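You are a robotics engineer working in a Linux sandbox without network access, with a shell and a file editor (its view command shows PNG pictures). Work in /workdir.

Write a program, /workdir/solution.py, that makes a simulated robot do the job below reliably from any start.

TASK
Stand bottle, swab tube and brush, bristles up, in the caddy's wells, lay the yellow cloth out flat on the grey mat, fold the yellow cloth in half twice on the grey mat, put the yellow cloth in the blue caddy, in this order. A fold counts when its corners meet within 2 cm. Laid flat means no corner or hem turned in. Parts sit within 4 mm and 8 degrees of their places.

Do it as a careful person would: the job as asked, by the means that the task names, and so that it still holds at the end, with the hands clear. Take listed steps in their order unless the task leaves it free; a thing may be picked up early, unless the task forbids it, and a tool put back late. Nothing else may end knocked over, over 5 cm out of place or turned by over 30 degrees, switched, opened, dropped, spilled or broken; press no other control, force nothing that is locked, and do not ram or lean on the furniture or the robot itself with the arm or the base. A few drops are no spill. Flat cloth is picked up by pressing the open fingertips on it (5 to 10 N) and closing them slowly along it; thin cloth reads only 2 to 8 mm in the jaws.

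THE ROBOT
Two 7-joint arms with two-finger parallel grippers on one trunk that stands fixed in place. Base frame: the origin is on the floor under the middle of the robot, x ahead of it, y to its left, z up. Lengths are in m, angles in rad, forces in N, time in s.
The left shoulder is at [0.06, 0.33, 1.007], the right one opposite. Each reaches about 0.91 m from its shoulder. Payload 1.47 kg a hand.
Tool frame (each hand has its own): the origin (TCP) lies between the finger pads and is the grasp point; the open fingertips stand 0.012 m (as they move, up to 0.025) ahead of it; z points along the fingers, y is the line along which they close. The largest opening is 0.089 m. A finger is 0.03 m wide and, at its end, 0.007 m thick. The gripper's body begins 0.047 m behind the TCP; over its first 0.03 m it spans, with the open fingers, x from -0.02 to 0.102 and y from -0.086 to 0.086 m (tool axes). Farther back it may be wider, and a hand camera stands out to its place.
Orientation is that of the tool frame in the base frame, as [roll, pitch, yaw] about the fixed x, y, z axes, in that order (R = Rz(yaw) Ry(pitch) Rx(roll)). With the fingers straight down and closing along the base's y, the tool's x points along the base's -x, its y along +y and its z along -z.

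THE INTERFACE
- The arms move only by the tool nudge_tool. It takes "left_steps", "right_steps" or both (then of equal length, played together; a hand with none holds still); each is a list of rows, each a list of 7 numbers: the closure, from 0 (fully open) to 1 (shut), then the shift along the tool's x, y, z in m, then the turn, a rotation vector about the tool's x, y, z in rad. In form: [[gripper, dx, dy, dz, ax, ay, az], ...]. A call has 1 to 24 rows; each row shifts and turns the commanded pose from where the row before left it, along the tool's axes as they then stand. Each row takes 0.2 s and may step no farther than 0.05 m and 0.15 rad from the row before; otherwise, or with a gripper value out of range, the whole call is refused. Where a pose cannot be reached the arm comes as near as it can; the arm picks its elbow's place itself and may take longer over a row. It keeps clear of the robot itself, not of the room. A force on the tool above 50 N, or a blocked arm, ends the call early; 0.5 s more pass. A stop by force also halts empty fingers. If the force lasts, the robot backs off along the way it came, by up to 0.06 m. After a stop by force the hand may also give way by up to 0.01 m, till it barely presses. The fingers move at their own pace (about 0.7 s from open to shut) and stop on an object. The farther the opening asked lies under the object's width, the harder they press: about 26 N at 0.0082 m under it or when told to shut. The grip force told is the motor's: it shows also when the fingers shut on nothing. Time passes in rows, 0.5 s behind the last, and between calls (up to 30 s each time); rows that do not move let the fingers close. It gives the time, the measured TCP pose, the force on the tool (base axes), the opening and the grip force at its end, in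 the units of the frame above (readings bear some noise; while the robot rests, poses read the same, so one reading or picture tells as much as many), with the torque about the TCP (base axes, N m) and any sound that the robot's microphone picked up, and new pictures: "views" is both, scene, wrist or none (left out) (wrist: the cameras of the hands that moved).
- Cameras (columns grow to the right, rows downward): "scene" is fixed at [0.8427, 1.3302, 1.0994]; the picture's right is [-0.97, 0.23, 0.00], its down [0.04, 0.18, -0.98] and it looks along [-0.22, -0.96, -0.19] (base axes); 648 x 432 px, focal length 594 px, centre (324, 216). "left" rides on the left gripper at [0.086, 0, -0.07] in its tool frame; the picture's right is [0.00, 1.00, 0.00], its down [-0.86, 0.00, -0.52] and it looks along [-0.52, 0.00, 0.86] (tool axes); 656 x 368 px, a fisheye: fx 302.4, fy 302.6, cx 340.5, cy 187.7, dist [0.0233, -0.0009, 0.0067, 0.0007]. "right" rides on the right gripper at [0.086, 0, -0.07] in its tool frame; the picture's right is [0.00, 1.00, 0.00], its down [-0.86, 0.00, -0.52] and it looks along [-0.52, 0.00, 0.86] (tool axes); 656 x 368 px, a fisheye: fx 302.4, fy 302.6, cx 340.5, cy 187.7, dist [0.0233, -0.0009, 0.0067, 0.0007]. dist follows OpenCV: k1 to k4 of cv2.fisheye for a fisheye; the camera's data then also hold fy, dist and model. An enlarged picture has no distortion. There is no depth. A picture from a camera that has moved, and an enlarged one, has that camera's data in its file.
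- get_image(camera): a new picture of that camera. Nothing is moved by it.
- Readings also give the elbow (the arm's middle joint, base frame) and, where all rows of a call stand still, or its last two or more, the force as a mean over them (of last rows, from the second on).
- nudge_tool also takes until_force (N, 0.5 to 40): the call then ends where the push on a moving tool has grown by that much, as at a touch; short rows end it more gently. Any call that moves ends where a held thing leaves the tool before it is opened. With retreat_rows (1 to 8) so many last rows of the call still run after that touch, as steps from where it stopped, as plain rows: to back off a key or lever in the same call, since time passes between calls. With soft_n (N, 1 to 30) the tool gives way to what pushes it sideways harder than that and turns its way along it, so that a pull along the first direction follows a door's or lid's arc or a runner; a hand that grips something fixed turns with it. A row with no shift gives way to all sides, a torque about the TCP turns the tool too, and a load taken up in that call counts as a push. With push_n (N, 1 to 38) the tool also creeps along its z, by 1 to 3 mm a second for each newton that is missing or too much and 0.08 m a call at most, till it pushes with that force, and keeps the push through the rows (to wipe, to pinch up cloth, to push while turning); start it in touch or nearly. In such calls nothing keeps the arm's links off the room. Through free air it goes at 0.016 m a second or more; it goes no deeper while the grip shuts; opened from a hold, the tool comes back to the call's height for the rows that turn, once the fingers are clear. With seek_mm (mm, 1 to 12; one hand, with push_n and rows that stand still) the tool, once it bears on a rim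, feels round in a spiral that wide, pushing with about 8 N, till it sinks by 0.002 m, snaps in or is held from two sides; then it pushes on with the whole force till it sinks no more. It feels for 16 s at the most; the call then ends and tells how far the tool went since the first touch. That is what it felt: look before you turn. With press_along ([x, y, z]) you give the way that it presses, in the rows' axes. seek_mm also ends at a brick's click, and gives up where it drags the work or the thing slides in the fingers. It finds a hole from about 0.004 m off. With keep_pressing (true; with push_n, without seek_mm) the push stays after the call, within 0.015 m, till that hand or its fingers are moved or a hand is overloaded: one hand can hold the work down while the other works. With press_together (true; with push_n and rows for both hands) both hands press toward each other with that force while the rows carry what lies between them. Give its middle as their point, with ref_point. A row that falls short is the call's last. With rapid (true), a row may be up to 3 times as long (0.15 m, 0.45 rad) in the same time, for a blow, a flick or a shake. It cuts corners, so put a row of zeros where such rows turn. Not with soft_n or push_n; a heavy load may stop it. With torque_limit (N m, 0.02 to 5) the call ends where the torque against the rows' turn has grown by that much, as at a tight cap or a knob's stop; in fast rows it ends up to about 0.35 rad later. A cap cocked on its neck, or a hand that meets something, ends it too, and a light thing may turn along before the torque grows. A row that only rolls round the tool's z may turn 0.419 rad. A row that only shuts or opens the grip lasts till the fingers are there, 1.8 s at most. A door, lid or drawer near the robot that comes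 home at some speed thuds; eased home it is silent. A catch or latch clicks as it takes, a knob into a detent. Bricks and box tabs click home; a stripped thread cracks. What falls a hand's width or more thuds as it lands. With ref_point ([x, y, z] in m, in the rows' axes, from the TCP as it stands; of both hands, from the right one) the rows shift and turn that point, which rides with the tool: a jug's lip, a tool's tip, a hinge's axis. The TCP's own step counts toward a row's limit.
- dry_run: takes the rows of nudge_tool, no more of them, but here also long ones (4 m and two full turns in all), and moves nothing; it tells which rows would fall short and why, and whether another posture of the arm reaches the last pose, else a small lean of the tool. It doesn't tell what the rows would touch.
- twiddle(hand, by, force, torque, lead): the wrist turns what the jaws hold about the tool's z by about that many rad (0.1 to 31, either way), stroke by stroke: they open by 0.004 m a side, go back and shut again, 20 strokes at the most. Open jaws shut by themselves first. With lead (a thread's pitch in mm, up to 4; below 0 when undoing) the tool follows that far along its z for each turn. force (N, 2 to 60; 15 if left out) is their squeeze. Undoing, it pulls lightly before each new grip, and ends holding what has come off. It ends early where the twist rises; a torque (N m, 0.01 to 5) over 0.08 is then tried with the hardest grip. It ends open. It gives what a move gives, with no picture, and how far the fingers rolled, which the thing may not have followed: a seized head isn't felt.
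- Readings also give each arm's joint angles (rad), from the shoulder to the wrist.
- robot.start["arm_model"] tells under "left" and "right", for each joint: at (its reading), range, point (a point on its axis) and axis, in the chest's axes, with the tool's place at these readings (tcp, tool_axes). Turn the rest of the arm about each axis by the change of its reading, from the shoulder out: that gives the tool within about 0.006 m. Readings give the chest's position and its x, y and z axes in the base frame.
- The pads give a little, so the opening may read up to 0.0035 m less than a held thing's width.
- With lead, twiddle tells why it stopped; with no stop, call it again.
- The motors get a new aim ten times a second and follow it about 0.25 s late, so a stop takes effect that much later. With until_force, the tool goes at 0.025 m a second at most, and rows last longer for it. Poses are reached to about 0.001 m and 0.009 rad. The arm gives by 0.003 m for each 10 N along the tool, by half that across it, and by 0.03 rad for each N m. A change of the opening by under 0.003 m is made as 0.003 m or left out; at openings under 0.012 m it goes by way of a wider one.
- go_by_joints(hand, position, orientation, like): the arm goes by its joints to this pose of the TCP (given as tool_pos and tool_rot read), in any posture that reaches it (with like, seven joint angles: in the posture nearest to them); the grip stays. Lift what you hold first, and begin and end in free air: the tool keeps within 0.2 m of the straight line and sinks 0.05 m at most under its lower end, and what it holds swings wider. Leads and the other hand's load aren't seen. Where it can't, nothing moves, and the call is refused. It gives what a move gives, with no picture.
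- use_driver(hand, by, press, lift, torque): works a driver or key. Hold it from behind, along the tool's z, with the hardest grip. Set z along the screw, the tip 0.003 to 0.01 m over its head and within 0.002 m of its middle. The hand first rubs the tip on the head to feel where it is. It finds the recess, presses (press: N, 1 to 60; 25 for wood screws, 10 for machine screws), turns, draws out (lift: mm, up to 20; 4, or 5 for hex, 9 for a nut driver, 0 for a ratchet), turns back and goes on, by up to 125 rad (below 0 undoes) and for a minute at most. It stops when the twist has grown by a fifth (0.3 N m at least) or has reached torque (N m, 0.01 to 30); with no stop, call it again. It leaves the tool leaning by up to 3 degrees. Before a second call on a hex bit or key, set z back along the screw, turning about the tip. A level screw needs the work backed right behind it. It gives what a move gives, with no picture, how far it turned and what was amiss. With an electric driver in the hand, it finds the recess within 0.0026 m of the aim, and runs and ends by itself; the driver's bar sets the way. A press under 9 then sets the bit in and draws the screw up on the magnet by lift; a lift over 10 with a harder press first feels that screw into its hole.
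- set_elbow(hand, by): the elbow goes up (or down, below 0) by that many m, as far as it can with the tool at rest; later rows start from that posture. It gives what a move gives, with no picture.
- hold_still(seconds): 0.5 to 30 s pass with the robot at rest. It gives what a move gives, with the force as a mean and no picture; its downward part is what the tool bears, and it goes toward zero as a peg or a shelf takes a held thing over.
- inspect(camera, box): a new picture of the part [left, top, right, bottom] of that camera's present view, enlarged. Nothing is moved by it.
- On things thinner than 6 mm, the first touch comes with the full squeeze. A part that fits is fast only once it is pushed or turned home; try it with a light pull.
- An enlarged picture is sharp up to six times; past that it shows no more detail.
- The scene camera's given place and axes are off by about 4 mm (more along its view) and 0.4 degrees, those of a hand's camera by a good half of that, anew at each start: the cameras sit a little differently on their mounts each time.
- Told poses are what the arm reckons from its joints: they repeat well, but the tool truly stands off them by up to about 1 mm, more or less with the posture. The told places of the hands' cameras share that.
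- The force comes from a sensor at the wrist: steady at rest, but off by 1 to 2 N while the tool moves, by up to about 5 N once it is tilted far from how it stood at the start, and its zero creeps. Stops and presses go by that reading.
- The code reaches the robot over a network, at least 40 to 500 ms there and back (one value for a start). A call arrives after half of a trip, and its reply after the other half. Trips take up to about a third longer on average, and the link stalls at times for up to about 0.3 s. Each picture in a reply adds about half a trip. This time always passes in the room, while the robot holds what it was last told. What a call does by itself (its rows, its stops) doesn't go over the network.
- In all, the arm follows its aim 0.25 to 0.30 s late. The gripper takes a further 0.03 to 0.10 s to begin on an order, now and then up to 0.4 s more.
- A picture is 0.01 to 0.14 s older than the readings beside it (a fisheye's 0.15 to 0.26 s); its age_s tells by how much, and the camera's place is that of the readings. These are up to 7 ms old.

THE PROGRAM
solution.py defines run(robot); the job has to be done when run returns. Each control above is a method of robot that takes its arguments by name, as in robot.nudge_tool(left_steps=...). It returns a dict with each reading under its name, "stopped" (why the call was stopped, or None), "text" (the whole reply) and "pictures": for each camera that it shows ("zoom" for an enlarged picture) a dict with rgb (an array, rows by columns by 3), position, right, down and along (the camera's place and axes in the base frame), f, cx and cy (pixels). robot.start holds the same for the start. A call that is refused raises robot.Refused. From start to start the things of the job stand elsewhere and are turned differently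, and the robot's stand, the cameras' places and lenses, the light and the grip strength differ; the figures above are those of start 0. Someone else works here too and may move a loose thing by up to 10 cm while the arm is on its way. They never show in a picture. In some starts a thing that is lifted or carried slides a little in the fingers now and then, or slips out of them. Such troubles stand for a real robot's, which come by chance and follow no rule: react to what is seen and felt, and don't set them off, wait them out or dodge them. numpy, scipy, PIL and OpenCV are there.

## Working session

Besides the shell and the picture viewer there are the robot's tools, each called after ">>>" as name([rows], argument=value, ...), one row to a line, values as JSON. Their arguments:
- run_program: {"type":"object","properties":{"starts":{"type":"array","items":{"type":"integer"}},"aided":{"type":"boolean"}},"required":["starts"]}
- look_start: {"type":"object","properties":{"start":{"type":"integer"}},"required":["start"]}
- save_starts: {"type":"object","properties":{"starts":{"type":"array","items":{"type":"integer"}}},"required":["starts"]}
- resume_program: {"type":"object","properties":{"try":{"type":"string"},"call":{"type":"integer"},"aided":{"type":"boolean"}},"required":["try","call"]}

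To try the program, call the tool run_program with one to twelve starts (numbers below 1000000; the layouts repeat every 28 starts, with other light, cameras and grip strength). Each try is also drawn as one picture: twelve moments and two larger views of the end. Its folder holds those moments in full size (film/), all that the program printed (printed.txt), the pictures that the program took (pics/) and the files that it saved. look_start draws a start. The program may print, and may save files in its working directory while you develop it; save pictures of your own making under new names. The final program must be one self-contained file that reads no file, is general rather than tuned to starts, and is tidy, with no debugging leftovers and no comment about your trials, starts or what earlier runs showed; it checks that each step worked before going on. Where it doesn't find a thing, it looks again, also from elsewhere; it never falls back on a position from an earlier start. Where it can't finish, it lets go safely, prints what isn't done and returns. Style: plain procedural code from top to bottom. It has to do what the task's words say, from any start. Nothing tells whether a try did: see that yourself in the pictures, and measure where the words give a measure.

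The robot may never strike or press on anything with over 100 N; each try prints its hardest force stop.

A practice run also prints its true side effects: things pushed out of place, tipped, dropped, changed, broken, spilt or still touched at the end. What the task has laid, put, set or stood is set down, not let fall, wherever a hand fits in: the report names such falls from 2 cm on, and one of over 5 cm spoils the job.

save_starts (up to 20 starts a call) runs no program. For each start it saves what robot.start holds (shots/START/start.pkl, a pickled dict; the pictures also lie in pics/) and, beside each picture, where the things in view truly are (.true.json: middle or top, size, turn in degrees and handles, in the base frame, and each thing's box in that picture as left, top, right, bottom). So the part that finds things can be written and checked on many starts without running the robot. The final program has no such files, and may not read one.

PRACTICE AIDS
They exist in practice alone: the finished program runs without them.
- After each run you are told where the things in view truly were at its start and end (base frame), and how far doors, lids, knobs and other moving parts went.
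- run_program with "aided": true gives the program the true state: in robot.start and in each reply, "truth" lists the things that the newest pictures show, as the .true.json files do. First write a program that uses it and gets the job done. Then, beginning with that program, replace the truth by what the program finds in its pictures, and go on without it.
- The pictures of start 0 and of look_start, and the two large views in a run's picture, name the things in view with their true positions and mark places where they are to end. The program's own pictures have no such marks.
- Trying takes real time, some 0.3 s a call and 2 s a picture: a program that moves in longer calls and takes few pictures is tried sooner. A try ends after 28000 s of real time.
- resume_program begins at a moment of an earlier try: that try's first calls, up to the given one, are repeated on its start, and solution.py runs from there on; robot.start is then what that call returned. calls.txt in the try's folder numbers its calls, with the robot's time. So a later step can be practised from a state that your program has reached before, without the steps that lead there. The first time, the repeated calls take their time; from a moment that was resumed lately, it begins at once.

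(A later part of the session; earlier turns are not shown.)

```bash
cd /workdir && cat src/cloth_see.py src/cloth_move.py src/c2.py src/dev.py src/c3.py
```

```text
# ---------------------------------------------------------------- seeing the cloth

SIDE = 0.298
PITCH = 0.002  # the spacing of the points of an outline


def see_cloth(cam, centre, half, res=0.001, rise=0.003):
    """The cloth in a top view: its mask, and its outline as evenly spaced points that run anticlockwise; or None."""
    view = top_view(cam, WORLD["table"] + rise, centre, half, res)
    red, green, blue = cv2.split(view["rgb"])
    yellow = (np.minimum(red, green) - blue) / np.maximum(np.maximum(red, green), 0.05)
    x = view["origin"][0] + res * np.arange(len(red))[:, None]
    mask = view["seen"] & (yellow > np.where(x < WORLD["edge"], 0.5, 0.34)) & (red > 0.08) & (green < 1.1 * red)
    mask |= ~opened(view, ~mask, 0.014) & view["seen"] & (yellow > 0.12)  # the sheen on a crest is pale
    found = [m for m in patches(view, opened(view, mask, 0.003), 0.0006) if np.percentile(yellow[m], 70) > 0.5]
    if not found:
        return None
    mask = ndimage.binary_fill_holes(found[0])
    line = max(cv2.findContours(mask.astype(np.uint8), cv2.RETR_EXTERNAL, cv2.CHAIN_APPROX_NONE)[0], key=len)[:, 0, ::-1]
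    line = view["origin"] + res * ndimage.gaussian_filter1d(line.astype(float), 1.2, axis=0, mode="wrap")
    if cross(line, np.roll(line, -1, 0)).sum() < 0:
        line = line[::-1]
    run = np.cumsum(np.linalg.norm(line - np.roll(line, 1, 0), axis=1))
    line = np.column_stack([np.interp(np.arange(0, run[-1], PITCH), run, line[:, i], period=run[-1]) for i in range(2)])
    free = sample(view, ndimage.binary_erosion(view["seen"], iterations=3), line) > 0.9
    view.update(mask=mask, line=line, free=free, area=mask.sum() * res ** 2, middle=places(view, mask).mean(0))
    return view


def fit_line(points):
    """Middle and direction (from the first point on) of the line through points, and their scatter about it."""
    middle = points.mean(0)
    _, size, axes = np.linalg.svd(points - middle, full_matrices=False)
    return middle, axes[0] * np.sign(axes[0] @ (points[-1] - points[0])), size[1] / np.sqrt(len(points))


def meet(a, u, b, v):
    return a + u * cross(b - a, v) / cross(u, v)


def tips(view):
    """The outline's jutting points; doubt is low where one looks like a true corner that lies flat."""
    line, count = view["line"], len(view["line"])
    back, on = np.roll(line, 9, 0) - line, np.roll(line, -9, 0) - line
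    angle = np.arctan2(cross(on, back), (on * back).sum(1)) % (2 * np.pi)
    shade = cv2.GaussianBlur(np.log(view["rgb"][..., 0] + 0.03), (0, 0), 0.0015 / view["res"])
    found = []
    for i in np.flatnonzero((angle == ndimage.minimum_filter1d(angle, 19, mode="wrap")) & (angle < 2.55)):
        arms = [(i + side * np.arange(3, 22)) % count for side in (-1, 1)]
        if not view["free"][np.hstack([arm[:12] for arm in arms])].all():
            continue
        (a, u, rough_a), (b, v, rough_b) = (fit_line(line[arm[view["free"][arm]]]) for arm in arms)
        spread, inward = np.arctan2(cross(v, u), u @ v) % (2 * np.pi), unit(u + v)
        if spread > 2.7:
            continue
        blunt = norm(meet(a, u, b, v) - line[i]) if spread > 0.3 else 0.02
        patch = line[i] + np.array([r * toward(bearing(inward) + t * spread) for r in np.linspace(0.012, 0.045, 8) for t in np.linspace(-0.33, 0.33, 7)])
        parts = [abs(spread - np.pi / 2) / 0.2, max(blunt - 0.002, 0) / 0.003, (rough_a + rough_b) / 0.0012, sample(view, shade, patch).std() / 0.04]
        found.append({"at": meet(a, u, b, v) if blunt < 0.004 else line[i], "inward": inward, "doubt": sum(parts), "index": i,
                      "parts": np.array(parts),  # DEV
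                      })
    return found
# ---------------------------------------------------------------- handling the cloth

PINCH = 0.048  # the opening with which a corner is pinched
INSET = 0.031  # how far inside the corner the pinch is centred
SPAN = 0.22  # between two hands that hold neighbouring corners taut
SIGN = {"left": 1, "right": -1}


def look_at_cloth(hand, xy, heading=None):
    """The cloth from high above xy, as see_cloth gives it; the camera stands back so that the fingers hide nothing."""
    heading = outward(hand, xy) if heading is None else heading
    return see_cloth(look(hand, xy - 0.06 * toward(heading), 0.38, heading), xy, 0.36)


def holds_cloth(hand):
    return GRIP[hand] == 1 and width(hand) > 0.0009


def pinch_pose(hand, xy, heading, opening=PINCH):
    """The least leaning tool pose that has the fingertips on the bench about xy, or None."""
    for tilt in np.arange(0, 0.8, 0.05) * np.sign(np.cos(heading - outward(hand, xy))):
        R = lean(heading, tilt)
        touch = tip_ahead(opening) * R[:, 2] - np.clip(0.06 * tilt, -0.009, 0.009) * R[:, 0]
        p = vec(xy - touch[:2], WORLD["table"] + 0.002 + tip_drop(R, opening))
        if spare_reach(hand, p + 0.05 * UP, R) > 0.008:
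            return (p, R) if abs(twist(hand, p, R)) < 2.75 else None
    return None


def corner_grip(hand, tip, side):
    """The pose for pinching a corner along its middle line, the camera on the given side of that line."""
    return pinch_pose(hand, tip["at"] + INSET * tip["inward"], bearing(tip["inward"]) + side * np.pi / 2)


def hover(hand, tip, side):
    """Go over a corner and measure it from close by; returns the pose for pinching it, or None if it is gone."""
    p, R = corner_grip(hand, tip, side)
    GRIP[hand] = 0.0
    travel(hand, p + 0.05 * UP, R, over=0.13, rest=2)
    view = see_cloth(picture(hand), tip["at"], 0.1, 0.0006)
    near = [t for t in (tips(view) if view else []) if norm(t["at"] - tip["at"]) < 0.016]
    print('hover', hand, tip["at"], tip["inward"], [(t["at"], t["inward"], round(t["doubt"], 1)) for t in near], NOW[hand + "_joint angles"])  # DEV
    if near:
        tip = dict(tip, at=min(near, key=lambda t: t["doubt"])["at"])
    elif view is None or np.linalg.norm(view["line"] - tip["at"], axis=1).min() > 0.008:
        return None
    return corner_grip(hand, tip, side)


def pinch(poses, opening=PINCH):
    """Press the fingertips on the cloth and close them along it; poses: hand -> pose."""
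    for hand, (p, R) in poses.items():
        GRIP[hand] = closure(opening)
        move({hand: [(vec(p[:2], pose(hand)[0][2]), R), (p + 0.015 * UP, R)]}, step=0.015)
        go(hand, p - 0.008 * UP, R, step=0.005, until_force=3)
        press = {"push_n": 7, "press_along": (-UP @ R).tolist()}
        jaws(hand, GRIP[hand], rows=2, **press)
        jaws(hand, 1.0, rows=11, **press)
        shift(hand, 0.008 * UP)
        show('pinched', hand)  # DEV
    return all(map(holds_cloth, poses))


def hold_pose(hand, tip, heading, tilt=0.0):
    """The tool pose with its shut fingertips at tip, leaning away from the shoulder by tilt or as much more as needed."""
    axis = vec(toward(outward(hand, tip) - np.pi / 2), 0)
    for angle in np.arange(tilt, 1.3, 0.03):
        R = rotv(angle * axis) @ lean(heading, 0)
        p = tip - tip_ahead(0) * R[:, 2] + 0.015 * abs(R[2, 0]) * UP
        if spare_reach(hand, p, R) > 0.02:
            break
    return within_reach(hand, p, R), R


def fingertips(hand):
    p, R = pose(hand)
    return p + tip_ahead(width(hand)) * R[:, 2]


def draw(paths, step=0.025):
    """Move hands that hold the cloth along paths; False if one of them lost it or did not arrive."""
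    move(paths, step=step, turn=0.12)
    if step<0.021 or NOW['stopped']: show('drawn'); print('   ', [NOW[h + "_joint angles"] for h in paths], [round(norm(pose(h)[0] - paths[h][-1][0]), 3) for h in paths])  # DEV
    return all(holds_cloth(h) and norm(pose(h)[0] - paths[h][-1][0]) < 0.015 for h in paths)


def release(hands):
    jaws(hands, closure(PINCH), rows=4)
    move({h: [(within_reach(h, pose(h)[0] + 0.06 * UP, pose(h)[1]), pose(h)[1])] for h in hands}, step=0.015)


def over_mat(x, y, height):
    return vec(on_mat(x, y), WORLD["table"] + 0.002 + height)


def trail(hand):
    """Hang the held cloth from one hand and draw it out over the mat, so that its edges run straight from the hand."""
    side, start = SIGN[hand], fingertips(hand)
    way = toward(side * 1.35)
    heading = bearing(way) - side * np.pi / 2
    first = on_mat(-0.06, -side * 0.175)
    spots = [(start[:2] + 0.3 * (on_mat(0, 0) - start[:2]), 0.28), (on_mat(-0.06, 0), 0.42), (first, 0.42)]
    spots += [(first + run * way, height) for run, height in ((0.02, 0.36), (0.13, 0.22), (0.26, 0.1), (0.39, 0.02), (0.375, 0.015))]
    turns = [wrap(bearing(np.cross(UP, pose(hand)[1][:, 1])) - heading) * 0.5] + [0] * 7
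    return draw({hand: [hold_pose(hand, vec(xy, WORLD["table"] + height), heading + turn) for (xy, height), turn in zip(spots, turns)]})


def lay_out(away):
    """Hang the cloth from both hands and lay it on the mat, the held edge ending on the near side or, with away, on the far side."""
    ahead = 1 if away else -1
    tips_now = {h: fingertips(h) for h in HANDS}
    middle, across = (tips_now["left"] + tips_now["right"])[:2] / 2, (tips_now["left"] - tips_now["right"])[:2]
    span, turn = norm(across) - 0.002, wrap(bearing(across) - WORLD["mat"][2] - np.pi / 2)
    headings = {h: WORLD["mat"][2] - ahead * SIGN[h] * np.pi / 4 for h in HANDS}
    twists = {h: wrap(bearing(np.cross(UP, pose(h)[1][:, 1])) - headings[h]) for h in HANDS}

    def both(xy, height, span, left_over=0.0):
        half = span / 2 * toward(WORLD["mat"][2] + np.pi / 2 + left_over * turn)
        return [hold_pose(h, vec(xy + SIGN[h] * half, WORLD["table"] + 0.002 + height), headings[h] + left_over * twists[h]) for h in HANDS]

    def run(steps, **options):
        return draw({h: [s[k] for s in steps] for k, h in enumerate(HANDS)}, **options)

    centre = on_mat(-0.02, -0.01)
    if not run([both(middle + t * (centre - middle), 0.04 + 0.34 * t, span - 0.01 * np.sin(np.pi * t), 1 - t) for t in np.linspace(0.2, 1, 5)]):
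        return False
    picture('left'); cl('hang')  # DEV
    end = ahead * (SIDE / 2 - 0.039) - 0.01
    steps = [both(on_mat(end - ahead * back, -0.01), height, span - slack) for back, height, slack in
             ((0.27, 0.31, 0), (0.27, 0.255, 0), (0.23, 0.215, 0), (0.15, 0.135, 0), (0.07, 0.065, 0), (-0.008, 0.022, 0), (0, 0.002, 0.012))]
    return run(steps, step=0.02)
def snap(tag, cam=None):
    t = cl(tag)
    _pk.dump((LAST['cam'], t, {h: pose(h) for h in HANDS}), open(f'snap_{tag}.pkl', 'wb'))

LAST={}
_picture=picture
def picture(hand):
    LAST['cam']=_picture(hand); return LAST['cam']

def run(robot):
    dev_begin(robot, edge=0.495)
    WORLD['mat']=vec(truth('mat')['top'][:2],0)
    t0=_tm.time()
    for hand in HANDS:
        unwind(hand, *view_pose(hand, *next(survey_poses(hand))))
    view=look_at_cloth('left',vec(0.75,0.41)); snap('a')
    tip=min((t for t in tips(view) if corner_grip('left',t,1)),key=lambda t:t['doubt']+30*norm(t['at']-SHOULDER['left'][:2]))
    g=hover('left',tip,1)
    if not pinch({'left':g}): return
    park('right')
    for n in range(3):
        if not trail('left'): return
        apex=fingertips('left')[:2]
        GRIP['right']=0; travel('right',*view_pose('right',on_mat(-0.12,-0.08),0.36,0.2),rest=2)
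        view=see_cloth(picture('right'),on_mat(0,0),0.3); snap(f'k{n}')
        ts=tips(view)
        print([(round(norm(t['at']-apex),3),round(t['doubt'],1),t['at']) for t in ts])
        ts=[t for t in ts if 0.17<norm(t['at']-apex)<0.29 and corner_grip('right',t,-1)]
        if ts: break
        park('right')
    else: return
    tip=min(ts,key=lambda t:t['doubt'])
    g=hover('right',tip,-1)
    if not pinch({'right':g}): return
    away=cross(apex-tip['at'],tip['inward'])>0
    print('away',away)
    if not lay_out(away): return
    picture('left'); cl('laid')
    release(HANDS)
    park('left')
    view=look_at_cloth('right',on_mat(0,0),0); snap('z')
    print(_tm.time()-t0)
import pickle as _pk, time as _tm, os as _os
np.set_printoptions(precision=4, suppress=True, linewidth=200)

_print=print
def print(*a):
    with open('log.txt','a') as f: _print(*a,file=f)


def show(tag, hand=None):
    s = f"[{NOW['time']:.1f}] {tag} stop={(NOW.get('stopped') or '')[:70]}"
    for h in ([hand] if hand else HANDS):
        s += f" | {h[0]} p={pose(h)[0]} w={width(h):.4f} gf={NOW[h+'_gripper_force']} F={NOW[h+'_ft_force']}"
    print(s)


def truth(name):
    for t in NOW.get("truth", []) or []:
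        if name in t["name"]:
            return t


def cl(tag):
    t=truth('cloth')
    if t: print('   ',tag,'own',str(t.get('own_corners')).replace(' ',''),'open',t.get('lies_open'),'top',t.get('top_z'), {k:v for k,v in t.items() if k not in ('name','centre','corners','own_corners','lies_open','top_z','box')} or '')
    return t


def dev_begin(robot, **world):
    RIG.update(robot=robot, left=np.zeros(7), right=np.zeros(7))
    NOW.update(robot.start)
    WORLD.update(table=0.74, table_doubt=0.001)
    WORLD.update(world)
    for h in HANDS:
        GRIP[h] = 1.0 if NOW[h + "_gripper_force"] > 4 else float(np.clip(1 - NOW[h + "_gripper_width"] / OPEN, 0, 1))
LAST={}
def trial(hand,k,ins,op,push,rows,tag=''):
    picture(hand); c=np.array(truth('cloth')['own_corners']); 
    inward=toward(0.17)
    xy=c[k,:2]+ins*inward
    p,R=pinch_pose(hand,xy,bearing(inward)-np.pi/2,op)
    GRIP[hand]=closure(op)
    move({hand:[(p+0.02*UP,R)]},step=0.015,rest=2)
    go(hand, p - 0.008 * UP, R, step=0.005, until_force=3); z0=pose(hand)[0][2]
    press = {"push_n": push}
    jaws(hand, GRIP[hand], rows=2, **press); z1=pose(hand)[0][2]; f1=NOW[hand+'_ft_force']
    jaws(hand, 1.0, rows=rows, **press); z2=pose(hand)[0][2]; w=width(hand); f2=NOW[hand+'_ft_force']
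    picture(hand)
    shift(hand, 0.02 * UP); picture(hand)
    print(ins,op,push,rows,'z',z0,z1,z2,'F',f1,f2,'w',w,width(hand),'corner',c[k],np.array(truth('cloth')['own_corners'])[k])
    if width(hand)>0.0005:
        shift(hand,-0.012*UP); jaws(hand,closure(0.04),rows=3); shift(hand,0.03*UP)
    else: jaws(hand,closure(0.04))
def run(robot):
    dev_begin(robot, edge=0.495); GRIP['left']=1.0
    WORLD['mat']=vec(0.71,0.08,0)
    for a in [(0.02,0.032,7,14),(0.02,0.032,10,7),(0.02,0.032,4,7),(0.028,0.032,7,7),(0.028,0.044,7,10),(0.035,0.049,7,10),(0.045,0.07,7,14)]:
        trial('right',2,*a)
```

```bash
cd /workdir && cat src/bench.py && cat src/items.py && cat src/e5.py && cat tools/build.py tools/snaps.py tools/off.py
```

```text
# ---------------------------------------------------------------- the caddy and the mat

BLOCK = 0.04  # height of the caddy's block of wells
WELL_AT = np.array([0.0695, 0.0, -0.06])  # bottle, tube and brush well along that block
WELL_RADIUS = np.array([0.021, 0.0142, 0.008])
TRAY_BACK = 0.136  # from the row of wells to the middle of the tray
CADDY = (0.272, 0.216)
MAT = 0.356
BENCH = (np.array([0.74, 0.1]), np.array([0.3, 0.66]))  # middle and half size of the region searched


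def rim_contrast(view, shade, middles, radius):
    """How much darker the picture gets across circles about middles; poor if any side lacks the step."""
    ring = toward(np.linspace(0, 2 * np.pi, 48, endpoint=False)).T
    gap = max(0.0008, 1.2 * view["res"])
    outer, inner = (middles[..., None, :] + (radius + d) * ring for d in (gap, -gap))
    step = np.clip(sample(view, shade, outer) - sample(view, shade, inner), -0.3, 0.45)
    return (step * (sample(view, view["seen"], outer) > 0.5)).mean(-1)


def blue_shade(view):
    return cv2.GaussianBlur(np.log(view["rgb"][..., 2] + 0.03), (0, 0), 0.0003 / view["res"])


def spot_wells(cam):
    """Search a wide view for the row of wells; returns their rough places with the rim's height, or None."""
    best = (0.1, None)
    for z in WORLD["table"] + BLOCK + np.array([0, -0.02, 0.02]):
        wide = top_view(cam, z, *BENCH, 0.003)
        for patch in patches(wide, coloured(wide, "blue"), 0.015)[:2]:
            middle = places(wide, patch).mean(0)
            view = top_view(cam, z, middle, 0.2, 0.001)
            shade = blue_shade(view)
            inside = ndimage.binary_erosion(ndimage.binary_fill_holes(coloured(view, "blue")), iterations=8)
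            fit = np.full((3, *inside.shape), -0.3, np.float32)
            for k in range(3):
                fit[k][inside] = rim_contrast(view, shade, places(view, inside), WELL_RADIUS[k])
            near = ndimage.maximum_filter(fit, (1, 5, 5))
            peaks = (fit[1] == near[1]) & (fit[1] > 0.06)
            ways = toward(np.linspace(0, 2 * np.pi, 240, endpoint=False)).T
            for xy in places(view, peaks):
                score = np.min([sample(view, near[k], xy + WELL_AT[k] * ways) for k in range(3)], 0)
                if score.max() > best[0]:
                    way = unit(ways[score > 0.98 * score.max()].mean(0))
                    best = (score.max(), np.array([vec(xy + at * way, z) for at in WELL_AT]))
    return best[1]


def fit_well(cam, guess, radius, within=0.008):
    """The middle of the well's rim near guess, or None."""
    view = top_view(cam, guess[2], guess, radius + within + 0.006, 0.00025)
    shade = blue_shade(view)
    offsets = np.arange(-within, within, 0.0006)
    grid = guess[:2] + np.dstack(np.meshgrid(offsets, offsets)).reshape(-1, 2)
    start = vec(grid[np.argmax(rim_contrast(view, shade, grid, radius))], radius) * 1000
    found = optimize.minimize(lambda v: -rim_contrast(view, shade, v[:2] / 1000, v[2] / 1000), start, method="Nelder-Mead",
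                              options={"initial_simplex": start + np.vstack([np.zeros(3), 0.5 * np.eye(3)]), "xatol": 0.02})
    ring = found.x[:2] / 1000 + (radius + 0.002) * toward(np.linspace(0, 6.2, 32)).T
    if -found.fun < 0.15 or abs(found.x[2] / 1000 - radius) > 0.0025 or sample(view, coloured(view, "blue"), ring).mean() < 0.8:
        return None
    return vec(found.x[:2] / 1000, guess[2])


def survey_poses(hand):
    """Wide views of the bench, the hand's own half first."""
    side = 1 if hand == "left" else -1
    for x, y, turn in ((0.61, 0.3, 0), (0.54, 0.16, 0), (0.70, 0.42, 0), (0.62, 0.05, -0.5), (0.56, 0.48, 0.3)):
        yield vec(x, 0.12 + side * y), 0.37, side * turn


def find_caddy(hand="right"):
    for xy, height, heading in survey_poses(hand):
        wells = spot_wells(look(hand, xy, height, heading))
        if wells is not None:
            return wells
    raise Trouble("the caddy was not found")


def calibrate_on_wells(hand="right"):
    """Look at the wells from several sides; solve for their places and for the error of the camera's mount."""
    for _ in range(3):
        wells = find_caddy(hand)
        sights = []
        for k, height, turn in ((1, 0.27, 0.0), (0, 0.2, -0.95), (1, 0.19, 0.0), (2, 0.2, 0.95)):
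            cam = look(hand, wells[k], height, outward(hand, wells[k]) + turn)
            found = [fit_well(cam, wells[j], WELL_RADIUS[j], 0.012) for j in range(3)]
            sights += [(cam, j, project(cam, found[j])) for j in range(3) if found[j] is not None]
        if len(sights) < 9:
            continue
        spread = vec([0.003] * 3, [0.005] * 3, 0.01)

        def misfit(v):
            points = np.column_stack([v[7:13].reshape(3, 2), np.full(3, v[13])])
            pixels = [project(corrected(cam, v[:7] * spread), points[j]) - uv for cam, j, uv in sights]
            return vec(*pixels, 0.5 * v[:7], (v[13] - WORLD["table"] - BLOCK) / WORLD["table_doubt"])

        found = optimize.least_squares(misfit, vec(np.zeros(7), wells[:, :2].ravel(), wells[0, 2]), loss="soft_l1", x_scale="jac")
        if np.percentile(np.abs(found.fun), 85) < 2:
            RIG[hand] = found.x[:7] * spread
            WORLD["wells"] = np.column_stack([found.x[7:13].reshape(3, 2), np.full(3, found.x[13])])
            print("calib", RIG[hand], WORLD["wells"], np.abs(found.fun).max(), len(sights))  # DEV
            return
    raise Trouble("the caddy's wells could not be measured")


def tray():
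    """The middle of the caddy's tray and the direction from there to the wells."""
    wells = WORLD["wells"][:, :2]
    row = unit(wells[0] - wells[2])
    ahead = vec(row[1], -row[0])
    return wells[1] + 0.0075 * row - TRAY_BACK * ahead, ahead


def find_wells_again(hand="right"):
    """Place the wells anew by the caddy's outline, which shows also when they are filled."""
    middle, ahead = tray()
    for xy, height, heading in [(middle + 0.02 * ahead, 0.37, 0.0), *survey_poses(hand)]:
        view = top_view(look(hand, xy, height, heading), WORLD["table"] + 0.03, *BENCH, 0.0015)
        for patch in patches(view, opened(view, coloured(view, "blue"), 0.003), 0.02):
            middle, way, length, breadth = box_of(places(view, patch))
            print('caddy box', middle, way, length, breadth)  # DEV
            if abs(length - CADDY[0]) < 0.02 and abs(breadth - CADDY[1]) < 0.02:
                ahead = way * np.sign(way @ ahead)
                WORLD["wells"][:, :2] = middle + (TRAY_BACK - 0.028) * ahead + np.outer(WELL_AT - 0.0075, [-ahead[1], ahead[0]])
                return
    raise Trouble("the caddy was not found")


def fit_mat(cam):
    """Middle and turn of the grey mat, from the darker square on the white bench; None if it is not in view."""
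    view = top_view(cam, WORLD["table"] + 0.002, *BENCH, 0.002)
    _, sat, val = cv2.split(cv2.cvtColor(view["rgb"], cv2.COLOR_RGB2HSV))
    shade = cv2.GaussianBlur(np.log(val + 0.03), (0, 0), 0.7)
    plain = view["seen"] & (sat < 0.25)
    along = np.linspace(-0.46, 0.46, 24) * MAT

    def edges(v, gap):
        middle, turn = v[..., None, :2], v[..., None, 2]
        steps = []
        for k in range(4):
            n = np.stack([np.cos(turn + k * np.pi / 2), np.sin(turn + k * np.pi / 2)], -1)
            line = middle + along[:, None] * (n[..., ::-1] * [-1, 1])
            outer, inner = line + (MAT / 2 + gap) * n, line + (MAT / 2 - gap) * n
            usable = (sample(view, plain, outer) > 0.9) & (sample(view, plain, inner) > 0.9)
            steps.append((np.clip(sample(view, shade, outer) - sample(view, shade, inner), -0.2, 0.35) * usable).mean(-1))
        return np.array(steps)

    axes = [np.arange(m - h + 0.15, m + h - 0.15, 0.012) for m, h in zip(*BENCH)] + [np.arange(-0.75, 0.8, 0.075)]
    grid = np.stack(np.meshgrid(*axes), -1).reshape(-1, 3)
    v = grid[np.argmax(edges(grid, 0.012).sum(0))]
    for gap, size in ((0.008, 0.003), (0.004, 0.001)):
        grid = v + size * np.stack(np.meshgrid(*[np.arange(-4, 5)] * 3), -1).reshape(-1, 3) * [1, 1, 4]
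        score = edges(grid, gap).sum(0)
        v = grid[score > 0.99 * score.max()].mean(0)
    return v if np.sort(edges(v, 0.005))[1] > 0.1 else None


def find_mat(hand="right"):
    """Find the mat, and the bench's near edge beside it."""
    for xy, height, heading in [(vec(0.68, 0.04), 0.38, 0.0), *survey_poses(hand)]:
        cam = look(hand, xy, height, heading)
        mat = fit_mat(cam)
        if mat is not None:
            view = top_view(cam, WORLD["table"], mat, 0.35, 0.003)
            white = patches(view, view["seen"] & (view["rgb"].min(2) > 0.72), 0.002)
            WORLD.update(mat=mat, edge=min([mat[0] - MAT / 2] + [np.percentile(places(view, m)[:, 0], 0.5) for m in white[:2]]))
            return
    raise Trouble("the grey mat was not found")


def on_mat(x, y):
    """The base-frame place of a point given from the mat's middle, along the mat's sides."""
    mat = WORLD["mat"]
    return mat[:2] + x * toward(mat[2]) + y * toward(mat[2] + np.pi / 2)


def feel_height(hand, xy):
    """Touch the bare mat at xy with a fingertip; returns the height of its top."""
    GRIP[hand] = closure(0.022)
    R = lean(outward(hand, xy), 0)
    travel(hand, vec(xy, WORLD["table"] + 0.06), R)
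    if not shift(hand, -0.07 * UP, step=0.005, until_force=4):
        raise Trouble("the mat was not felt where it was seen")
    z = pose(hand)[0][2] - tip_ahead(width(hand))
    shift(hand, 0.05 * UP)
    return z
# ---------------------------------------------------------------- bottle, swab tube and brush

# All lengths run from the foot. mark: the middle of the coloured part; hold: where the fingers take it.
ITEMS = {
    "bottle": {"well": 0, "radius": 0.02, "length": 0.101, "colour": "red", "mark": 0.093, "mark_radius": 0.0106, "hold": 0.066, "back": -0.25},
    "swab tube": {"well": 1, "radius": 0.0135, "length": 0.088, "colour": "green", "mark": 0.07, "mark_radius": 0.0127, "hold": 0.066, "back": -0.2},
    "brush": {"well": 2, "radius": 0.0075, "length": 0.128, "colour": "brown", "mark": 0.118, "mark_radius": 0.0065, "hold": 0.079, "back": 0.0},
}
HANDLE = 0.094  # the length of the brush's black handle
WELL_DEPTH = 0.037
CLEAR = 0.022  # the room kept under a carried thing


def floor_at(xy):
    """The height of what a thing rests on there: the mat, the tray or the bench."""
    mat = WORLD["mat"]
    if max(abs((xy[:2] - mat[:2]) @ toward(mat[2] + a)) for a in (0, np.pi / 2)) < MAT / 2:
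        return WORLD["table"] + 0.002
    return WORLD["table"] + (0.004 if norm(xy[:2] - tray()[0]) < 0.12 else 0.0)


def standing(foot):
    return {"foot": foot, "axis": UP, "stands": True}


def lying(name, foot, way):
    return {"foot": vec(foot, floor_at(foot) + ITEMS[name]["radius"]), "axis": vec(way, 0), "stands": False}


def middle_of(name, item):
    return (item["foot"] + item["axis"] * ITEMS[name]["length"] / 2)[:2]


def see_brush(cam, centre, half, res):
    """The lying brush: a small brown tuft with a dark, straight handle leading away from it."""
    view = top_view(cam, floor_at(centre) + 0.0075, centre, half, res)
    shade = cv2.GaussianBlur(np.log(view["rgb"].max(2) + 0.03), (0, 0), 0.0006 / res)
    mark, best = ITEMS["brush"]["mark"], (0.12, None)
    along = np.linspace(0.008, HANDLE - 0.008, 14)[:, None] - mark

    def darkness(tuft, angles, gap):
        way, side = toward(angles).T[:, None], toward(angles + np.pi / 2).T[:, None]
        line = tuft + along * way
        steps = [sample(view, shade, line + k * (0.0075 + gap) * side) - sample(view, shade, line + k * (0.0075 - gap) * side) for k in (-1, 1)]
        return (np.clip(np.minimum(*steps), -0.2, 0.5) * sample(view, view["seen"], line) * (line[..., 0] > WORLD["edge"] - 0.02)).mean(-1)

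    for patch in patches(view, opened(view, coloured(view, "brown") & ~coloured(view, "cloth"), 0.005), 0.00009)[:25]:
        points = places(view, patch)
        if np.ptp(points, axis=0).max() > 0.05 or points[:, 0].mean() < WORLD["edge"]:
            continue
        tuft, angles = points.mean(0), np.linspace(-np.pi, np.pi, 180)
        angle = angles[np.argmax(darkness(tuft, angles, 0.005))]
        angles = angle + np.linspace(-0.12, 0.12, 25)
        for at in tuft + np.outer(np.linspace(-0.005, 0.005, 11), toward(angle + np.pi / 2)):
            score = darkness(at, angles, 0.004) + darkness(at, angles, 0.002)
            if score.max() / 2 > best[0]:
                way = toward(angles[np.argmax(score)])
                best = (score.max() / 2, lying("brush", at - mark * way, way))
    return best[1]


def see_mark(cam, name, centre, half, res, foot_z):
    """Where the coloured part of a standing thing is and how wide it looks, as a share of its true width."""
    spec = ITEMS[name]
    view = top_view(cam, foot_z + spec["mark"], centre, half, res)
    found = patches(view, opened(view, coloured(view, spec["colour"]), 0.003), 0.6 * spec["mark_radius"] ** 2)
    if not found:
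        return None, 0
    first = places(view, found[0]).mean(0)
    mask = np.any([m for m in found if norm(places(view, m).mean(0) - first) < 0.05], 0)
    top = (cam["position"][2] - foot_z - spec["length"]) / (cam["position"][2] - view["z"])
    return places(view, mask).mean(0), ndimage.distance_transform_edt(ndimage.binary_fill_holes(mask)).max() * res * top / spec["mark_radius"]


def see_fallen(cam, name, centre):
    """A bottle or tube that lies on its side: the coloured part gives its place, the outline its direction."""
    spec = ITEMS[name]
    view = top_view(cam, floor_at(centre) + spec["radius"], centre, 0.16, 0.0007)
    found = patches(view, opened(view, coloured(view, spec["colour"]), 0.003), 0.00012)
    if not found:
        return None
    marks = [places(view, m).mean(0) for m in found[:2]]
    if name == "swab tube" and len(marks) == 2:
        way = unit(marks[1] - marks[0])
        return lying(name, marks[1] - 0.082 * way, way)
    shade = cv2.GaussianBlur(np.log(view["rgb"].mean(2) + 0.03), (0, 0), 1)
    s = np.linspace(0.008, spec["mark"] - 0.025, 20)[:, None]
    scores = []
    angles = np.linspace(0, 2 * np.pi, 180, endpoint=False)
    for a in angles:
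        line, side = marks[0] + (s - spec["mark"]) * toward(a), toward(a + np.pi / 2)
        steps = [sample(view, shade, line + k * (spec["radius"] + 0.002) * side) - sample(view, shade, line + k * (spec["radius"] - 0.002) * side)
                 for k in (-1, 1)]
        scores.append(sum(np.sqrt(np.median(np.abs(step))) for step in steps))
    way = toward(angles[np.argmax(ndimage.gaussian_filter1d(scores, 1.5, mode="wrap"))])
    return lying(name, marks[0] - spec["mark"] * way, way)


def glimpse(cam, name):
    """A thing's rough pose from a wide view, or None."""
    if name == "brush":
        return see_brush(cam, *BENCH, 0.0015)
    xy, _ = see_mark(cam, name, *BENCH, 0.0015, WORLD["table"])
    return None if xy is None else standing(vec(xy, floor_at(xy)))


def note_obstacles(cam):
< truncated lines 294-399 >
...WORLD["things"].pop(name, None)
    views = [(hand, *v) for pair in zip(*map(survey_poses, HANDS)) for hand, v in zip(HANDS, pair)]
    for view in [None, *views]:
        if view is not None:
            note_obstacles(look(*view))
            item = WORLD["things"].pop(name, None)
        if item is not None:
            item = look_at_item(worker_for(middle_of(name, item)), name, item)
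            if item is not None:
                item["laid"] = known is not None and known.get("laid") and norm(item["foot"] - known["foot"]) < 0.03
                return item
    raise Trouble(f"the {name} was not found")


def holds(hand):
    return width(hand) > 0.008


def take(hand, name, item, heading, tilt):
    """Grip a thing and lift it a little; returns its foot and axis in the tool frame, or None."""
    spec = ITEMS[name]
    p, R = grip_pose(name, item, heading, tilt)
    make_room(hand, p)
    GRIP[hand] = closure(2 * spec["radius"] + 0.024)
    rise = spec["length"] - spec["hold"] + 0.04 if item["stands"] else 2 * spec["radius"] + 0.025
    travel(hand, p + rise * UP, R, over=0.15, rest=2)
    cam = picture(hand)
    if item["stands"]:
        at, _ = see_mark(cam, name, item["foot"], 0.05, 0.0005, item["foot"][2])
        there = at is not None and norm(at - item["foot"][:2]) < 0.009
    else:
        mark = item["foot"] + spec["mark"] * item["axis"]
        there = any(coloured(top_view(cam, mark[2] + up, mark, 0.006, 0.0005), spec["colour"]).mean() > 0.2
                    for up in ([0] if item["laid"] else np.arange(0, 0.05, 0.01)))
    if not there:
        print('not there', item)  # DEV
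        return None
    if go(hand, p, R, step=0.01, until_force=5) and pose(hand)[0][2] > p[2] + 0.004:
        show('bumped', hand)  # DEV
        shift(hand, rise * UP)
        return None
    if name == "brush" and not item["stands"]:
        shift(hand, -0.008 * UP, step=0.002, until_force=1.5)
    else:
        go(hand, p, R)
    jaws(hand, closure(2 * spec["radius"] + 0.003), rows=2)
    jaws(hand, 1.0, rows=2)
    p, R = pose(hand)
    show('gripped', hand)  # DEV
    if abs(width(hand) - 2 * spec["radius"] + 0.001) > 0.005:
        let_go(hand, name)
        return None
    shift(hand, CLEAR * UP)
    return (item["foot"] - p) @ R * [1, 0, 1], unit(item["axis"] @ R * [1, 0, 1])


def let_go(hand, name):
    jaws(hand, closure(2 * ITEMS[name]["radius"] + 0.018), rows=3)
    R = pose(hand)[1]
    if R[2, 2] > -0.6:
        shift(hand, -0.05 * R[:, 2], step=0.02)
    go(hand, within_reach(hand, pose(hand)[0] + 0.08 * UP, R), step=0.03)


def carry_way(name, held, start, goal, lane, ramp):
    """Tool poses from start to goal that keep beyond x = lane and just clear of what is on the way, and their cost."""
    spec, posts = ITEMS[name], obstacles(name)
    rim = [held[0] + s * held[1] + spec["radius"] * k * d for s in np.linspace(0, spec["length"], 6) for k in (-1, 1)
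           for d in (vec(0, 1, 0), np.cross(held[1], [0, 1, 0]))]
    body = np.vstack([hand_points(2 * spec["radius"]), rim])
    (p0, R0), (p1, R1) = start, goal
    spin = Rot.from_matrix(R0.T @ R1).as_rotvec()
    corners = np.array([p0[:2], *(vec(max(p[0], lane), p0[1] + t * (p1[1] - p0[1])) for p, t in ((p0, ramp), (p1, 0.9))), p1[:2]])
    run = np.cumsum(vec(0, np.linalg.norm(np.diff(corners, axis=0), axis=1) + 1e-6))
    count = int(max(run[-1] / 0.018, norm(spin) / 0.089)) + 1
    upright = (R0 @ held[1])[2] > 0.7
    way, heights = [], []
    for t in np.linspace(0, 1, count + 1):
        xy, R = vec(*(np.interp(t * run[-1], run, corners[:, i]) for i in range(2))), R0 @ rotv(min(t * count * 0.089 / max(norm(spin), 1e-6), 1) * spin if not upright else t * spin)
        points = body @ R.T + vec(xy, 0)
        near = np.linalg.norm(points[:, None, :2] - posts[:, :2], axis=2) < posts[:, 2] + 0.02
        heights.append((np.where(near, posts[:, 3], WORLD["table"] + 0.002).max(1) + CLEAR - points[:, 2]).max())
        way.append((xy, R))
    heights[-1] = max(heights[-1], p1[2])
    heights = [max(z - 0.012 * max(abs(i - k) - 1, 0) for i, z in enumerate(heights)) for k in range(count + 1)]
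    way = [(vec(xy, z), R) for (xy, R), z in zip(way, heights)]
    margin = 0.2 if upright else 0.11
    return way, sum(0.02 + p[2] - min(p0[2], p1[2]) + max(0, WORLD["edge"] + margin - p[0]) for p, R in way)


def carry(hand, name, held, foot, R):
    """Take a held thing to where its foot is at foot, low and away from the bench's edge; False if it got lost."""
    goal = (foot - R @ held[0], R)
    ways = [carry_way(name, held, pose(hand), goal, WORLD["edge"] + lane, ramp) for lane in (0, 0.08, 0.11, 0.15, 0.2) for ramp in (0.1, 0.5)]
    way = min(ways, key=lambda w: w[1] + sum(spare_reach(hand, *at) < 0.005 for at in w[0]))[0]
    make_room(hand, goal[0])
    move({hand: way + [goal]}, step=0.023, turn=0.09, rest=2)
    show('carried', hand)  # DEV
    if holds(hand) and not NOW["stopped"] and norm(pose(hand)[0] - goal[0]) < 0.008:
        return True
    WORLD["things"][name] = standing(vec(pose(hand)[0][:2], WORLD["table"]))
    if holds(hand):
        set_down(hand, name)
    else:
        shift(hand, 0.08 * UP)
    park(hand, plain=True)
    return False


def set_down(hand, name):
    """Lower a held thing till it bears, then let it go."""
    shift(hand, (WORLD["table"] + 0.015 - pose(hand)[0][2]) * UP, step=0.004, until_force=3)
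    show('set down', hand)  # DEV
    let_go(hand, name)


def hand_over_place(hand, name, stands, tilt):
    """A free spot on the mat that both hands reach with ease."""
    posts = obstacles(name)
    spots = [on_mat(x, y) for x in ((0, -0.05, -0.1) if stands else (-0.08, -0.11)) for y in (-0.07, -0.1, -0.02)]
    return max(spots, key=lambda xy: min(0.09, (np.linalg.norm(posts[:, :2] - xy, axis=1) - posts[:, 2]).min())
               + min(0, spare_reach(hand, vec(xy, WORLD["table"] + 0.15), lean(outward(hand, xy), tilt)) - 0.01))


def pass_on(hand, name, item, way):
    """Move a thing to the mat, standing or lying so that the right hand can take it for its well."""
    spec, xy = ITEMS[name], hand_over_place(hand, name, item["stands"], way[1])
    held = take(hand, name, item, *way)
    if held is None:
        return
    if item["stands"]:
        R = lean(outward(hand, xy), way[1])
        there = standing(vec(xy, floor_at(xy)))
    else:
        aim = outward("right", xy) - 1.0
        if abs(wrap(way[0] - bearing(item["axis"]))) > 1:
            aim = outward(hand, xy) + np.pi / 2
        R = lean(way[0] + aim - bearing(item["axis"]), way[1])
        there = dict(lying(name, xy - (spec["hold"] - 0.01) * toward(aim), toward(aim)), laid=True)
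    if carry(hand, name, held, there["foot"] + CLEAR * UP, R):
        set_down(hand, name)
        WORLD["things"][name] = there


def refresh_wells(cam, k):
    """Measure the wells anew from a view of well k; False if that one is not where it was."""
    found = fit_well(cam, WORLD["wells"][k], WELL_RADIUS[k])
    print('well', k, WORLD["wells"][k], found, NOW['right_joint angles'])  # DEV
    if found is not None and norm(found - WORLD["wells"][k]) > 0.002:
        WORLD["wells"] += found - WORLD["wells"][k]
    return found is not None


def lower_into_well(hand, over, R):
    """Feel the held thing into its well, trying beside the aim if it has shifted in the fingers; returns how deep it went."""
    ahead, clear = vec(unit(R[:2, 0] + R[:2, 2]), 0), CLEAR
    for offset in (0, -0.003, 0.003, -0.006, 0.006):
        go(hand, over + offset * ahead + clear * UP, R, step=0.02, rest=1)
        go(hand, over + offset * ahead - (WELL_DEPTH + 0.005) * UP, R, step=0.004, until_force=3.5)
        depth = over[2] - pose(hand)[0][2]
        show(f'in depth {depth:.4f}', hand)  # DEV
        if depth > 0.008 or not holds(hand):
            break
        clear = 0.006 - depth
        shift(hand, 0.006 * UP)
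    return depth


def stand_in_well(name, item, way):
    hand, k = "right", ITEMS[name]["well"]
    held = take(hand, name, item, *way)
    if held is None:
        return
    well, heading = WORLD["wells"][k], outward(hand, WORLD["wells"][k])
    if item["stands"]:
        R, back = lean(heading, way[1]), -0.045 * toward(heading)
    else:
        # Turning it up with the fingers still pointing sideways keeps the wrist above the hand.
        heading -= 0.5
        R, back = lean(heading, way[1] + np.pi / 2), -0.13 * toward(heading) + 0.075 * toward(heading - np.pi / 2)
        if not carry(hand, name, held, vec(middle_of(name, item), item["foot"][2] + CLEAR), lean(way[0], way[1] + np.pi / 2)):
            return
    if not carry(hand, name, held, well + vec(back, CLEAR), R):
        return
    if not (item["stands"] or NOW[hand + "_joint angles"][5] > 0.3) or not refresh_wells(picture(hand), k):
        put_back(hand, name, item, held, way)
        park(hand, plain=True)
        find_wells_again()
        return
    well = WORLD["wells"][k]
    if not carry(hand, name, held, well + CLEAR * UP, R):
        return
    depth = lower_into_well(hand, well - R @ held[0] - (0 if item["stands"] else 0.0018) * R[:, 2], R)
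    if depth > 0.008 or not holds(hand):
        let_go(hand, name)
        WORLD["things"][name] = standing(well - WELL_DEPTH * UP)
    else:
        shift(hand, CLEAR * UP)
        put_back(hand, name, item, (held[0] + min(depth, 0) * held[1], held[1]), way)


def put_back(hand, name, item, held, way):
    """Return a held thing to where it was taken, for a fresh grip."""
    turned = (vec(middle_of(name, item), item["foot"][2] + CLEAR), lean(way[0], way[1] + np.pi / 2))
    if (item["stands"] or carry(hand, name, held, *turned)) and carry(hand, name, held, item["foot"] + CLEAR * UP, lean(*way)):
        set_down(hand, name)
        WORLD["things"][name] = item


def in_well(name):
    """Look whether a thing stands in its well, top up and all the way down."""
    spec = ITEMS[name]
    foot = WORLD["wells"][spec["well"]] - WELL_DEPTH * UP
    cam = look("right", foot, 0.29)
    at, size = see_mark(cam, name, foot, 0.04, 0.0004, foot[2])
    print('in well?', name, at, size, foot)  # DEV
    return at is not None and norm(at - foot[:2]) < 0.009 and 0.75 < size < (1.5 if name == "brush" else 1.15)


def near_its_well(name, within):
    item = WORLD["things"].get(name)
    return item is not None and item["stands"] and norm((item["foot"] - WORLD["wells"][ITEMS[name]["well"]])[:2]) < within


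def put_away(name):
    for _ in range(12):
        item = find_item(name)
        print(name, middle_of(name, item), item["stands"], (truth(name.split()[-1]) or {}).get('centre'))  # DEV
        if near_its_well(name, 0.11):
            find_wells_again()
        hand = worker_for(middle_of(name, item))
        way = choose_grip(hand, name, item, True) if hand == "right" else None
        level = not item["stands"] or len({floor_at(item["foot"] + [0, y, 0]) for y in (-0.02, 0.02)}) == 1
        if way is not None and level and not near_its_well(name, 0.008):
            stand_in_well(name, item, way)
        elif not near_its_well(name, 0.008):
            ways = [(h, choose_grip(h, name, item, False)) for h in (hand, other(hand))]
            hand, way = next(((h, w) for h, w in ways if w is not None), (None, None))
            if way is None:
                raise Trouble(f"the {name} is out of reach")
            pass_on(hand, name, item, way)
        if near_its_well(name, 0.008) and in_well(name):
            WORLD["done"].append(name)
            return
    raise Trouble(f"the {name} did not go into its well")


def get_ready():
    """Bring the arms into their plain posture and measure the bench, the mat and the caddy."""
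    for hand in HANDS:
        unwind(hand, *view_pose(hand, *next(survey_poses(hand))))
    find_mat()
    WORLD["table"] = feel_height("right", on_mat(-0.11, -0.11)) - 0.002
    WORLD["table_doubt"] = 0.0005
    print('table', WORLD["table"], WORLD["mat"], WORLD["edge"])  # DEV
    calibrate_on_wells()
    note_obstacles(look("left", *next(survey_poses("left"))))
def run(robot):
    dev_begin(robot, done=[], things={}, heap=np.zeros((0,4)))
    t0=_tm.time()
    try:
        get_ready()
        print(WORLD['things'])
        for name in ITEMS:
            put_away(name); show('done '+name); print(_tm.time()-t0)
        print(WORLD['wells']); find_wells_again(); print(WORLD['wells'])
    except Trouble as e:
        _print('TROUBLE',e)
    park('right'); park('left')
import sys,pickle
model=pickle.load(open('/workdir/shots/0/start.pkl','rb'))['arm_model']
out=''
for f in sys.argv[1:]:
    s=open(f'/workdir/src/{f}.py').read()
    if f=='dev': s=s.replace('%r',repr(pickle.dumps(model)),1)
    out+=s+'\n\n'
open('/workdir/solution.py','w').write(out.rstrip()+'\n')
compile(out,'solution.py','exec')
import sys,pickle; sys.path.insert(0,'/workdir/tools')
from off import *
use(globals(),'base','bench')
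def draw(f,centre=None,half=0.22,res=0.0014):
    cam,t,hands=pickle.load(open(f,'rb'))[:3]
    v=top_view(cam,0.745,centre if centre is not None else t['centre'],half,res)
    im=u8(v)
    for k,c in enumerate(t['own_corners']):
        cv2.circle(im,px(v,c),2,(255,0,0),-1); cv2.putText(im,f"{k}"+(f":{(c[2]-0.741)*1000:.0f}" if c[2]>0.7465 else ''),px(v,c),0,0.4,(0,0,255),1)
    cv2.putText(im,f.split('/')[-2][4:]+' '+f.split('snap_')[-1][:-4]+f" {t['lies_open']}",(2,12),0,0.4,(255,0,255),1)
    return im
if __name__=='__main__':
    cols=int(sys.argv[1]); half=float(sys.argv[2]); res=float(sys.argv[3])
    sheet([draw(f,None,half,res) for f in sys.argv[4:]],cols)
# offline access to the program's functions and to saved pictures
import json,glob,numpy as np,cv2,os
from PIL import Image
from scipy.spatial.transform import Rotation as Rot
def use(g,*names):
    for n in names: exec(compile(open(f'/workdir/src/{n}.py').read(),n,'exec'),g)
    g['WORLD'].update(table=0.74,table_doubt=0.001); np.set_printoptions(precision=4,suppress=True,linewidth=200)
C=np.array([[0,1,0],[-0.8567,0,-0.5158],[-0.5158,0,0.8567]])
def load(path,opening=0.089):
    cam=json.load(open(path.replace('.png','.json')))
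    cam={k:(np.array(v) if isinstance(v,list) else v) for k,v in cam.items()}
    cam['rgb']=np.array(Image.open(path).convert('RGB'))
    R=np.array([cam['right'],cam['down'],cam['along']]).T@C
    cam['tool']=(cam['position']-R@np.array([0.086,0,-0.07]),R); cam['opening']=opening
    return cam
def u8(view):
    im=np.clip(view['rgb']*215,0,255).astype(np.uint8); im[~view['seen']]//=2; im[~view['seen'],0]+=90; return np.ascontiguousarray(im)
def px(view,xy):
    r,c=(np.asarray(xy)[:2]-view['origin'])/view['res']; return int(round(c)),int(round(r))
def sheet(ims,cols,path='/workdir/out/t.jpg'):
    h=max(i.shape[0] for i in ims); w=max(i.shape[1] for i in ims)
    m=np.zeros((h*((len(ims)+cols-1)//cols),w*cols,3),np.uint8)
    for k,i in enumerate(ims): m[k//cols*h:k//cols*h+i.shape[0],k%cols*w:k%cols*w+i.shape[1]]=i
    Image.fromarray(m).save(path,quality=90)
```

```bash
cd /workdir && ls runs | tail -20 && cat runs/026_start24/calls.txt | cut -c1-200 | tail -16 && cat runs/026_start24/log.txt | cut -c1-400 | tail -12; ls runs/026_start24
```

```text
022_start3
022_start9
023_start1
023_start12
023_start22
023_start24
023_start3
024_start22
025_start1
025_start12
025_start22
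025_start24
025_start3
025_start9
026_start1
026_start12
026_start22
026_start24
026_start3
026_start9
19 50.4 s get_image
20 52.4 s nudge_tool
21 54.1 s nudge_tool
22 55.3 s nudge_tool
23 65.0 s nudge_tool
24 66.0 s nudge_tool
25 70.4 s nudge_tool
26 70.6 s get_image
27 75.0 s nudge_tool
28 79.2 s nudge_tool
29 79.4 s get_image
30 81.9 s nudge_tool
31 83.8 s nudge_tool
32 87.2 s nudge_tool
33 89.9 s nudge_tool
34 90.2 s get_image
    k0 own [[0.712,0.061,0.743],[0.688,-0.025,0.749],[0.656,0.08,0.762],[0.736,0.284,0.741]] open 0.4 top 0.781 
[(0.217, np.float64(3.3), array([0.5969, 0.102 ])), (0.254, np.float64(12.9), array([0.64  , 0.0347])), (0.293, np.float64(5.1), array([ 0.6914, -0.0187])), (0.227, np.float64(2.3), array([0.7717, 0.048 ])), (0.045, np.float64(19.6), array([0.7716, 0.2927])), (0.041, np.float64(13.2), array([0.7059, 0.3028]))]
hover right [0.7717 0.048 ] [-0.7415  0.6709] [(array([0.7634, 0.0408]), array([-0.7952,  0.6064]), np.float64(4.4))] [0.293, 1.189, 0.469, 0.82, -0.361, 0.82, -0.241]
[66.0] pinched stop= | r p=[0.7404 0.0624 0.7743] w=0.0050 gf=5.8 F=[0.3, 0.7, 1.0]
away True
    hang own [[0.672,-0.049,1.12],[0.669,-0.089,0.948],[0.62,0.192,0.916],[0.702,0.177,1.112]] open 0.2 top 1.148 
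[79.2] drawn stop= | l p=[0.803  0.167  0.7712] w=0.0036 gf=7.5 F=[0.9, -0.3, 1.4] | r p=[ 0.8016 -0.028   0.7752] w=0.0050 gf=6.5 F=[0.7, 0.2, 3.3]
    [[0.208, 1.11, 0.016, 0.977, -0.016, 0.787, -0.562], [0.229, 1.194, 0.304, 0.932, -0.421, 0.6, -0.209]] [0.001, 0.003]
    laid own [[0.791,-0.046,0.747],[0.634,-0.109,0.745],[0.576,0.182,0.743],[0.826,0.176,0.743]] open 0.77 top 0.772 
park left [-0.131, -0.332, -0.281, 2.463, 0.251, 0.515, -0.611]
    z own [[0.8,-0.056,0.749],[0.634,-0.109,0.745],[0.576,0.182,0.743],[0.836,0.186,0.743]] open 0.79 top 0.772 
237.48678159713745
calls.txt
film
film.png
log.txt
pics
printed.txt
snap_a.pkl
snap_k0.pkl
snap_z.pkl
solution.py
```

```bash
cd /workdir && python3 tools/snaps.py 3 0.22 0.001 runs/026_*/snap_z.pkl && cat runs/026_start22/calls.txt | tail -12 && cat runs/026_start22/log.txt | cut -c1-300 | tail -7
```

```text
24 63.3 s nudge_tool
25 64.2 s nudge_tool
26 69.3 s nudge_tool
27 69.5 s get_image
28 73.7 s nudge_tool
29 77.8 s nudge_tool
30 78.0 s get_image
31 80.4 s nudge_tool
32 82.1 s nudge_tool
33 84.8 s nudge_tool
34 87.8 s nudge_tool
35 87.9 s get_image
    hang own [[0.684,0.231,0.908],[0.717,-0.049,0.883],[0.693,-0.037,1.119],[0.685,0.18,1.105]] open 0.21 top 1.143 
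[77.8] drawn stop= | l p=[0.5906 0.168  0.7691] w=0.0024 gf=27.4 F=[0.1, 0.1, 1.0] | r p=[ 0.5894 -0.0295  0.7697] w=0.0024 gf=5.1 F=[-0.2, -0.2, 0.9]
    [[0.503, 0.565, -0.223, 1.89, 0.19, 0.7, 0.956], [0.476, 0.709, 0.049, 1.618, -0.047, 0.817, 1.328]] [0.001, 0.001]
    laid own [[0.802,0.219,0.746],[0.839,-0.064,0.749],[0.588,-0.034,0.743],[0.576,0.181,0.743]] open 0.85 top 0.77 
park left [0.382, -0.452, -0.784, 2.468, -0.197, 0.501, -0.281]
    z own [[0.802,0.219,0.746],[0.839,-0.064,0.749],[0.564,-0.062,0.743],[0.566,0.192,0.743]] open 0.88 top 0.77 
223.7199366092682
```

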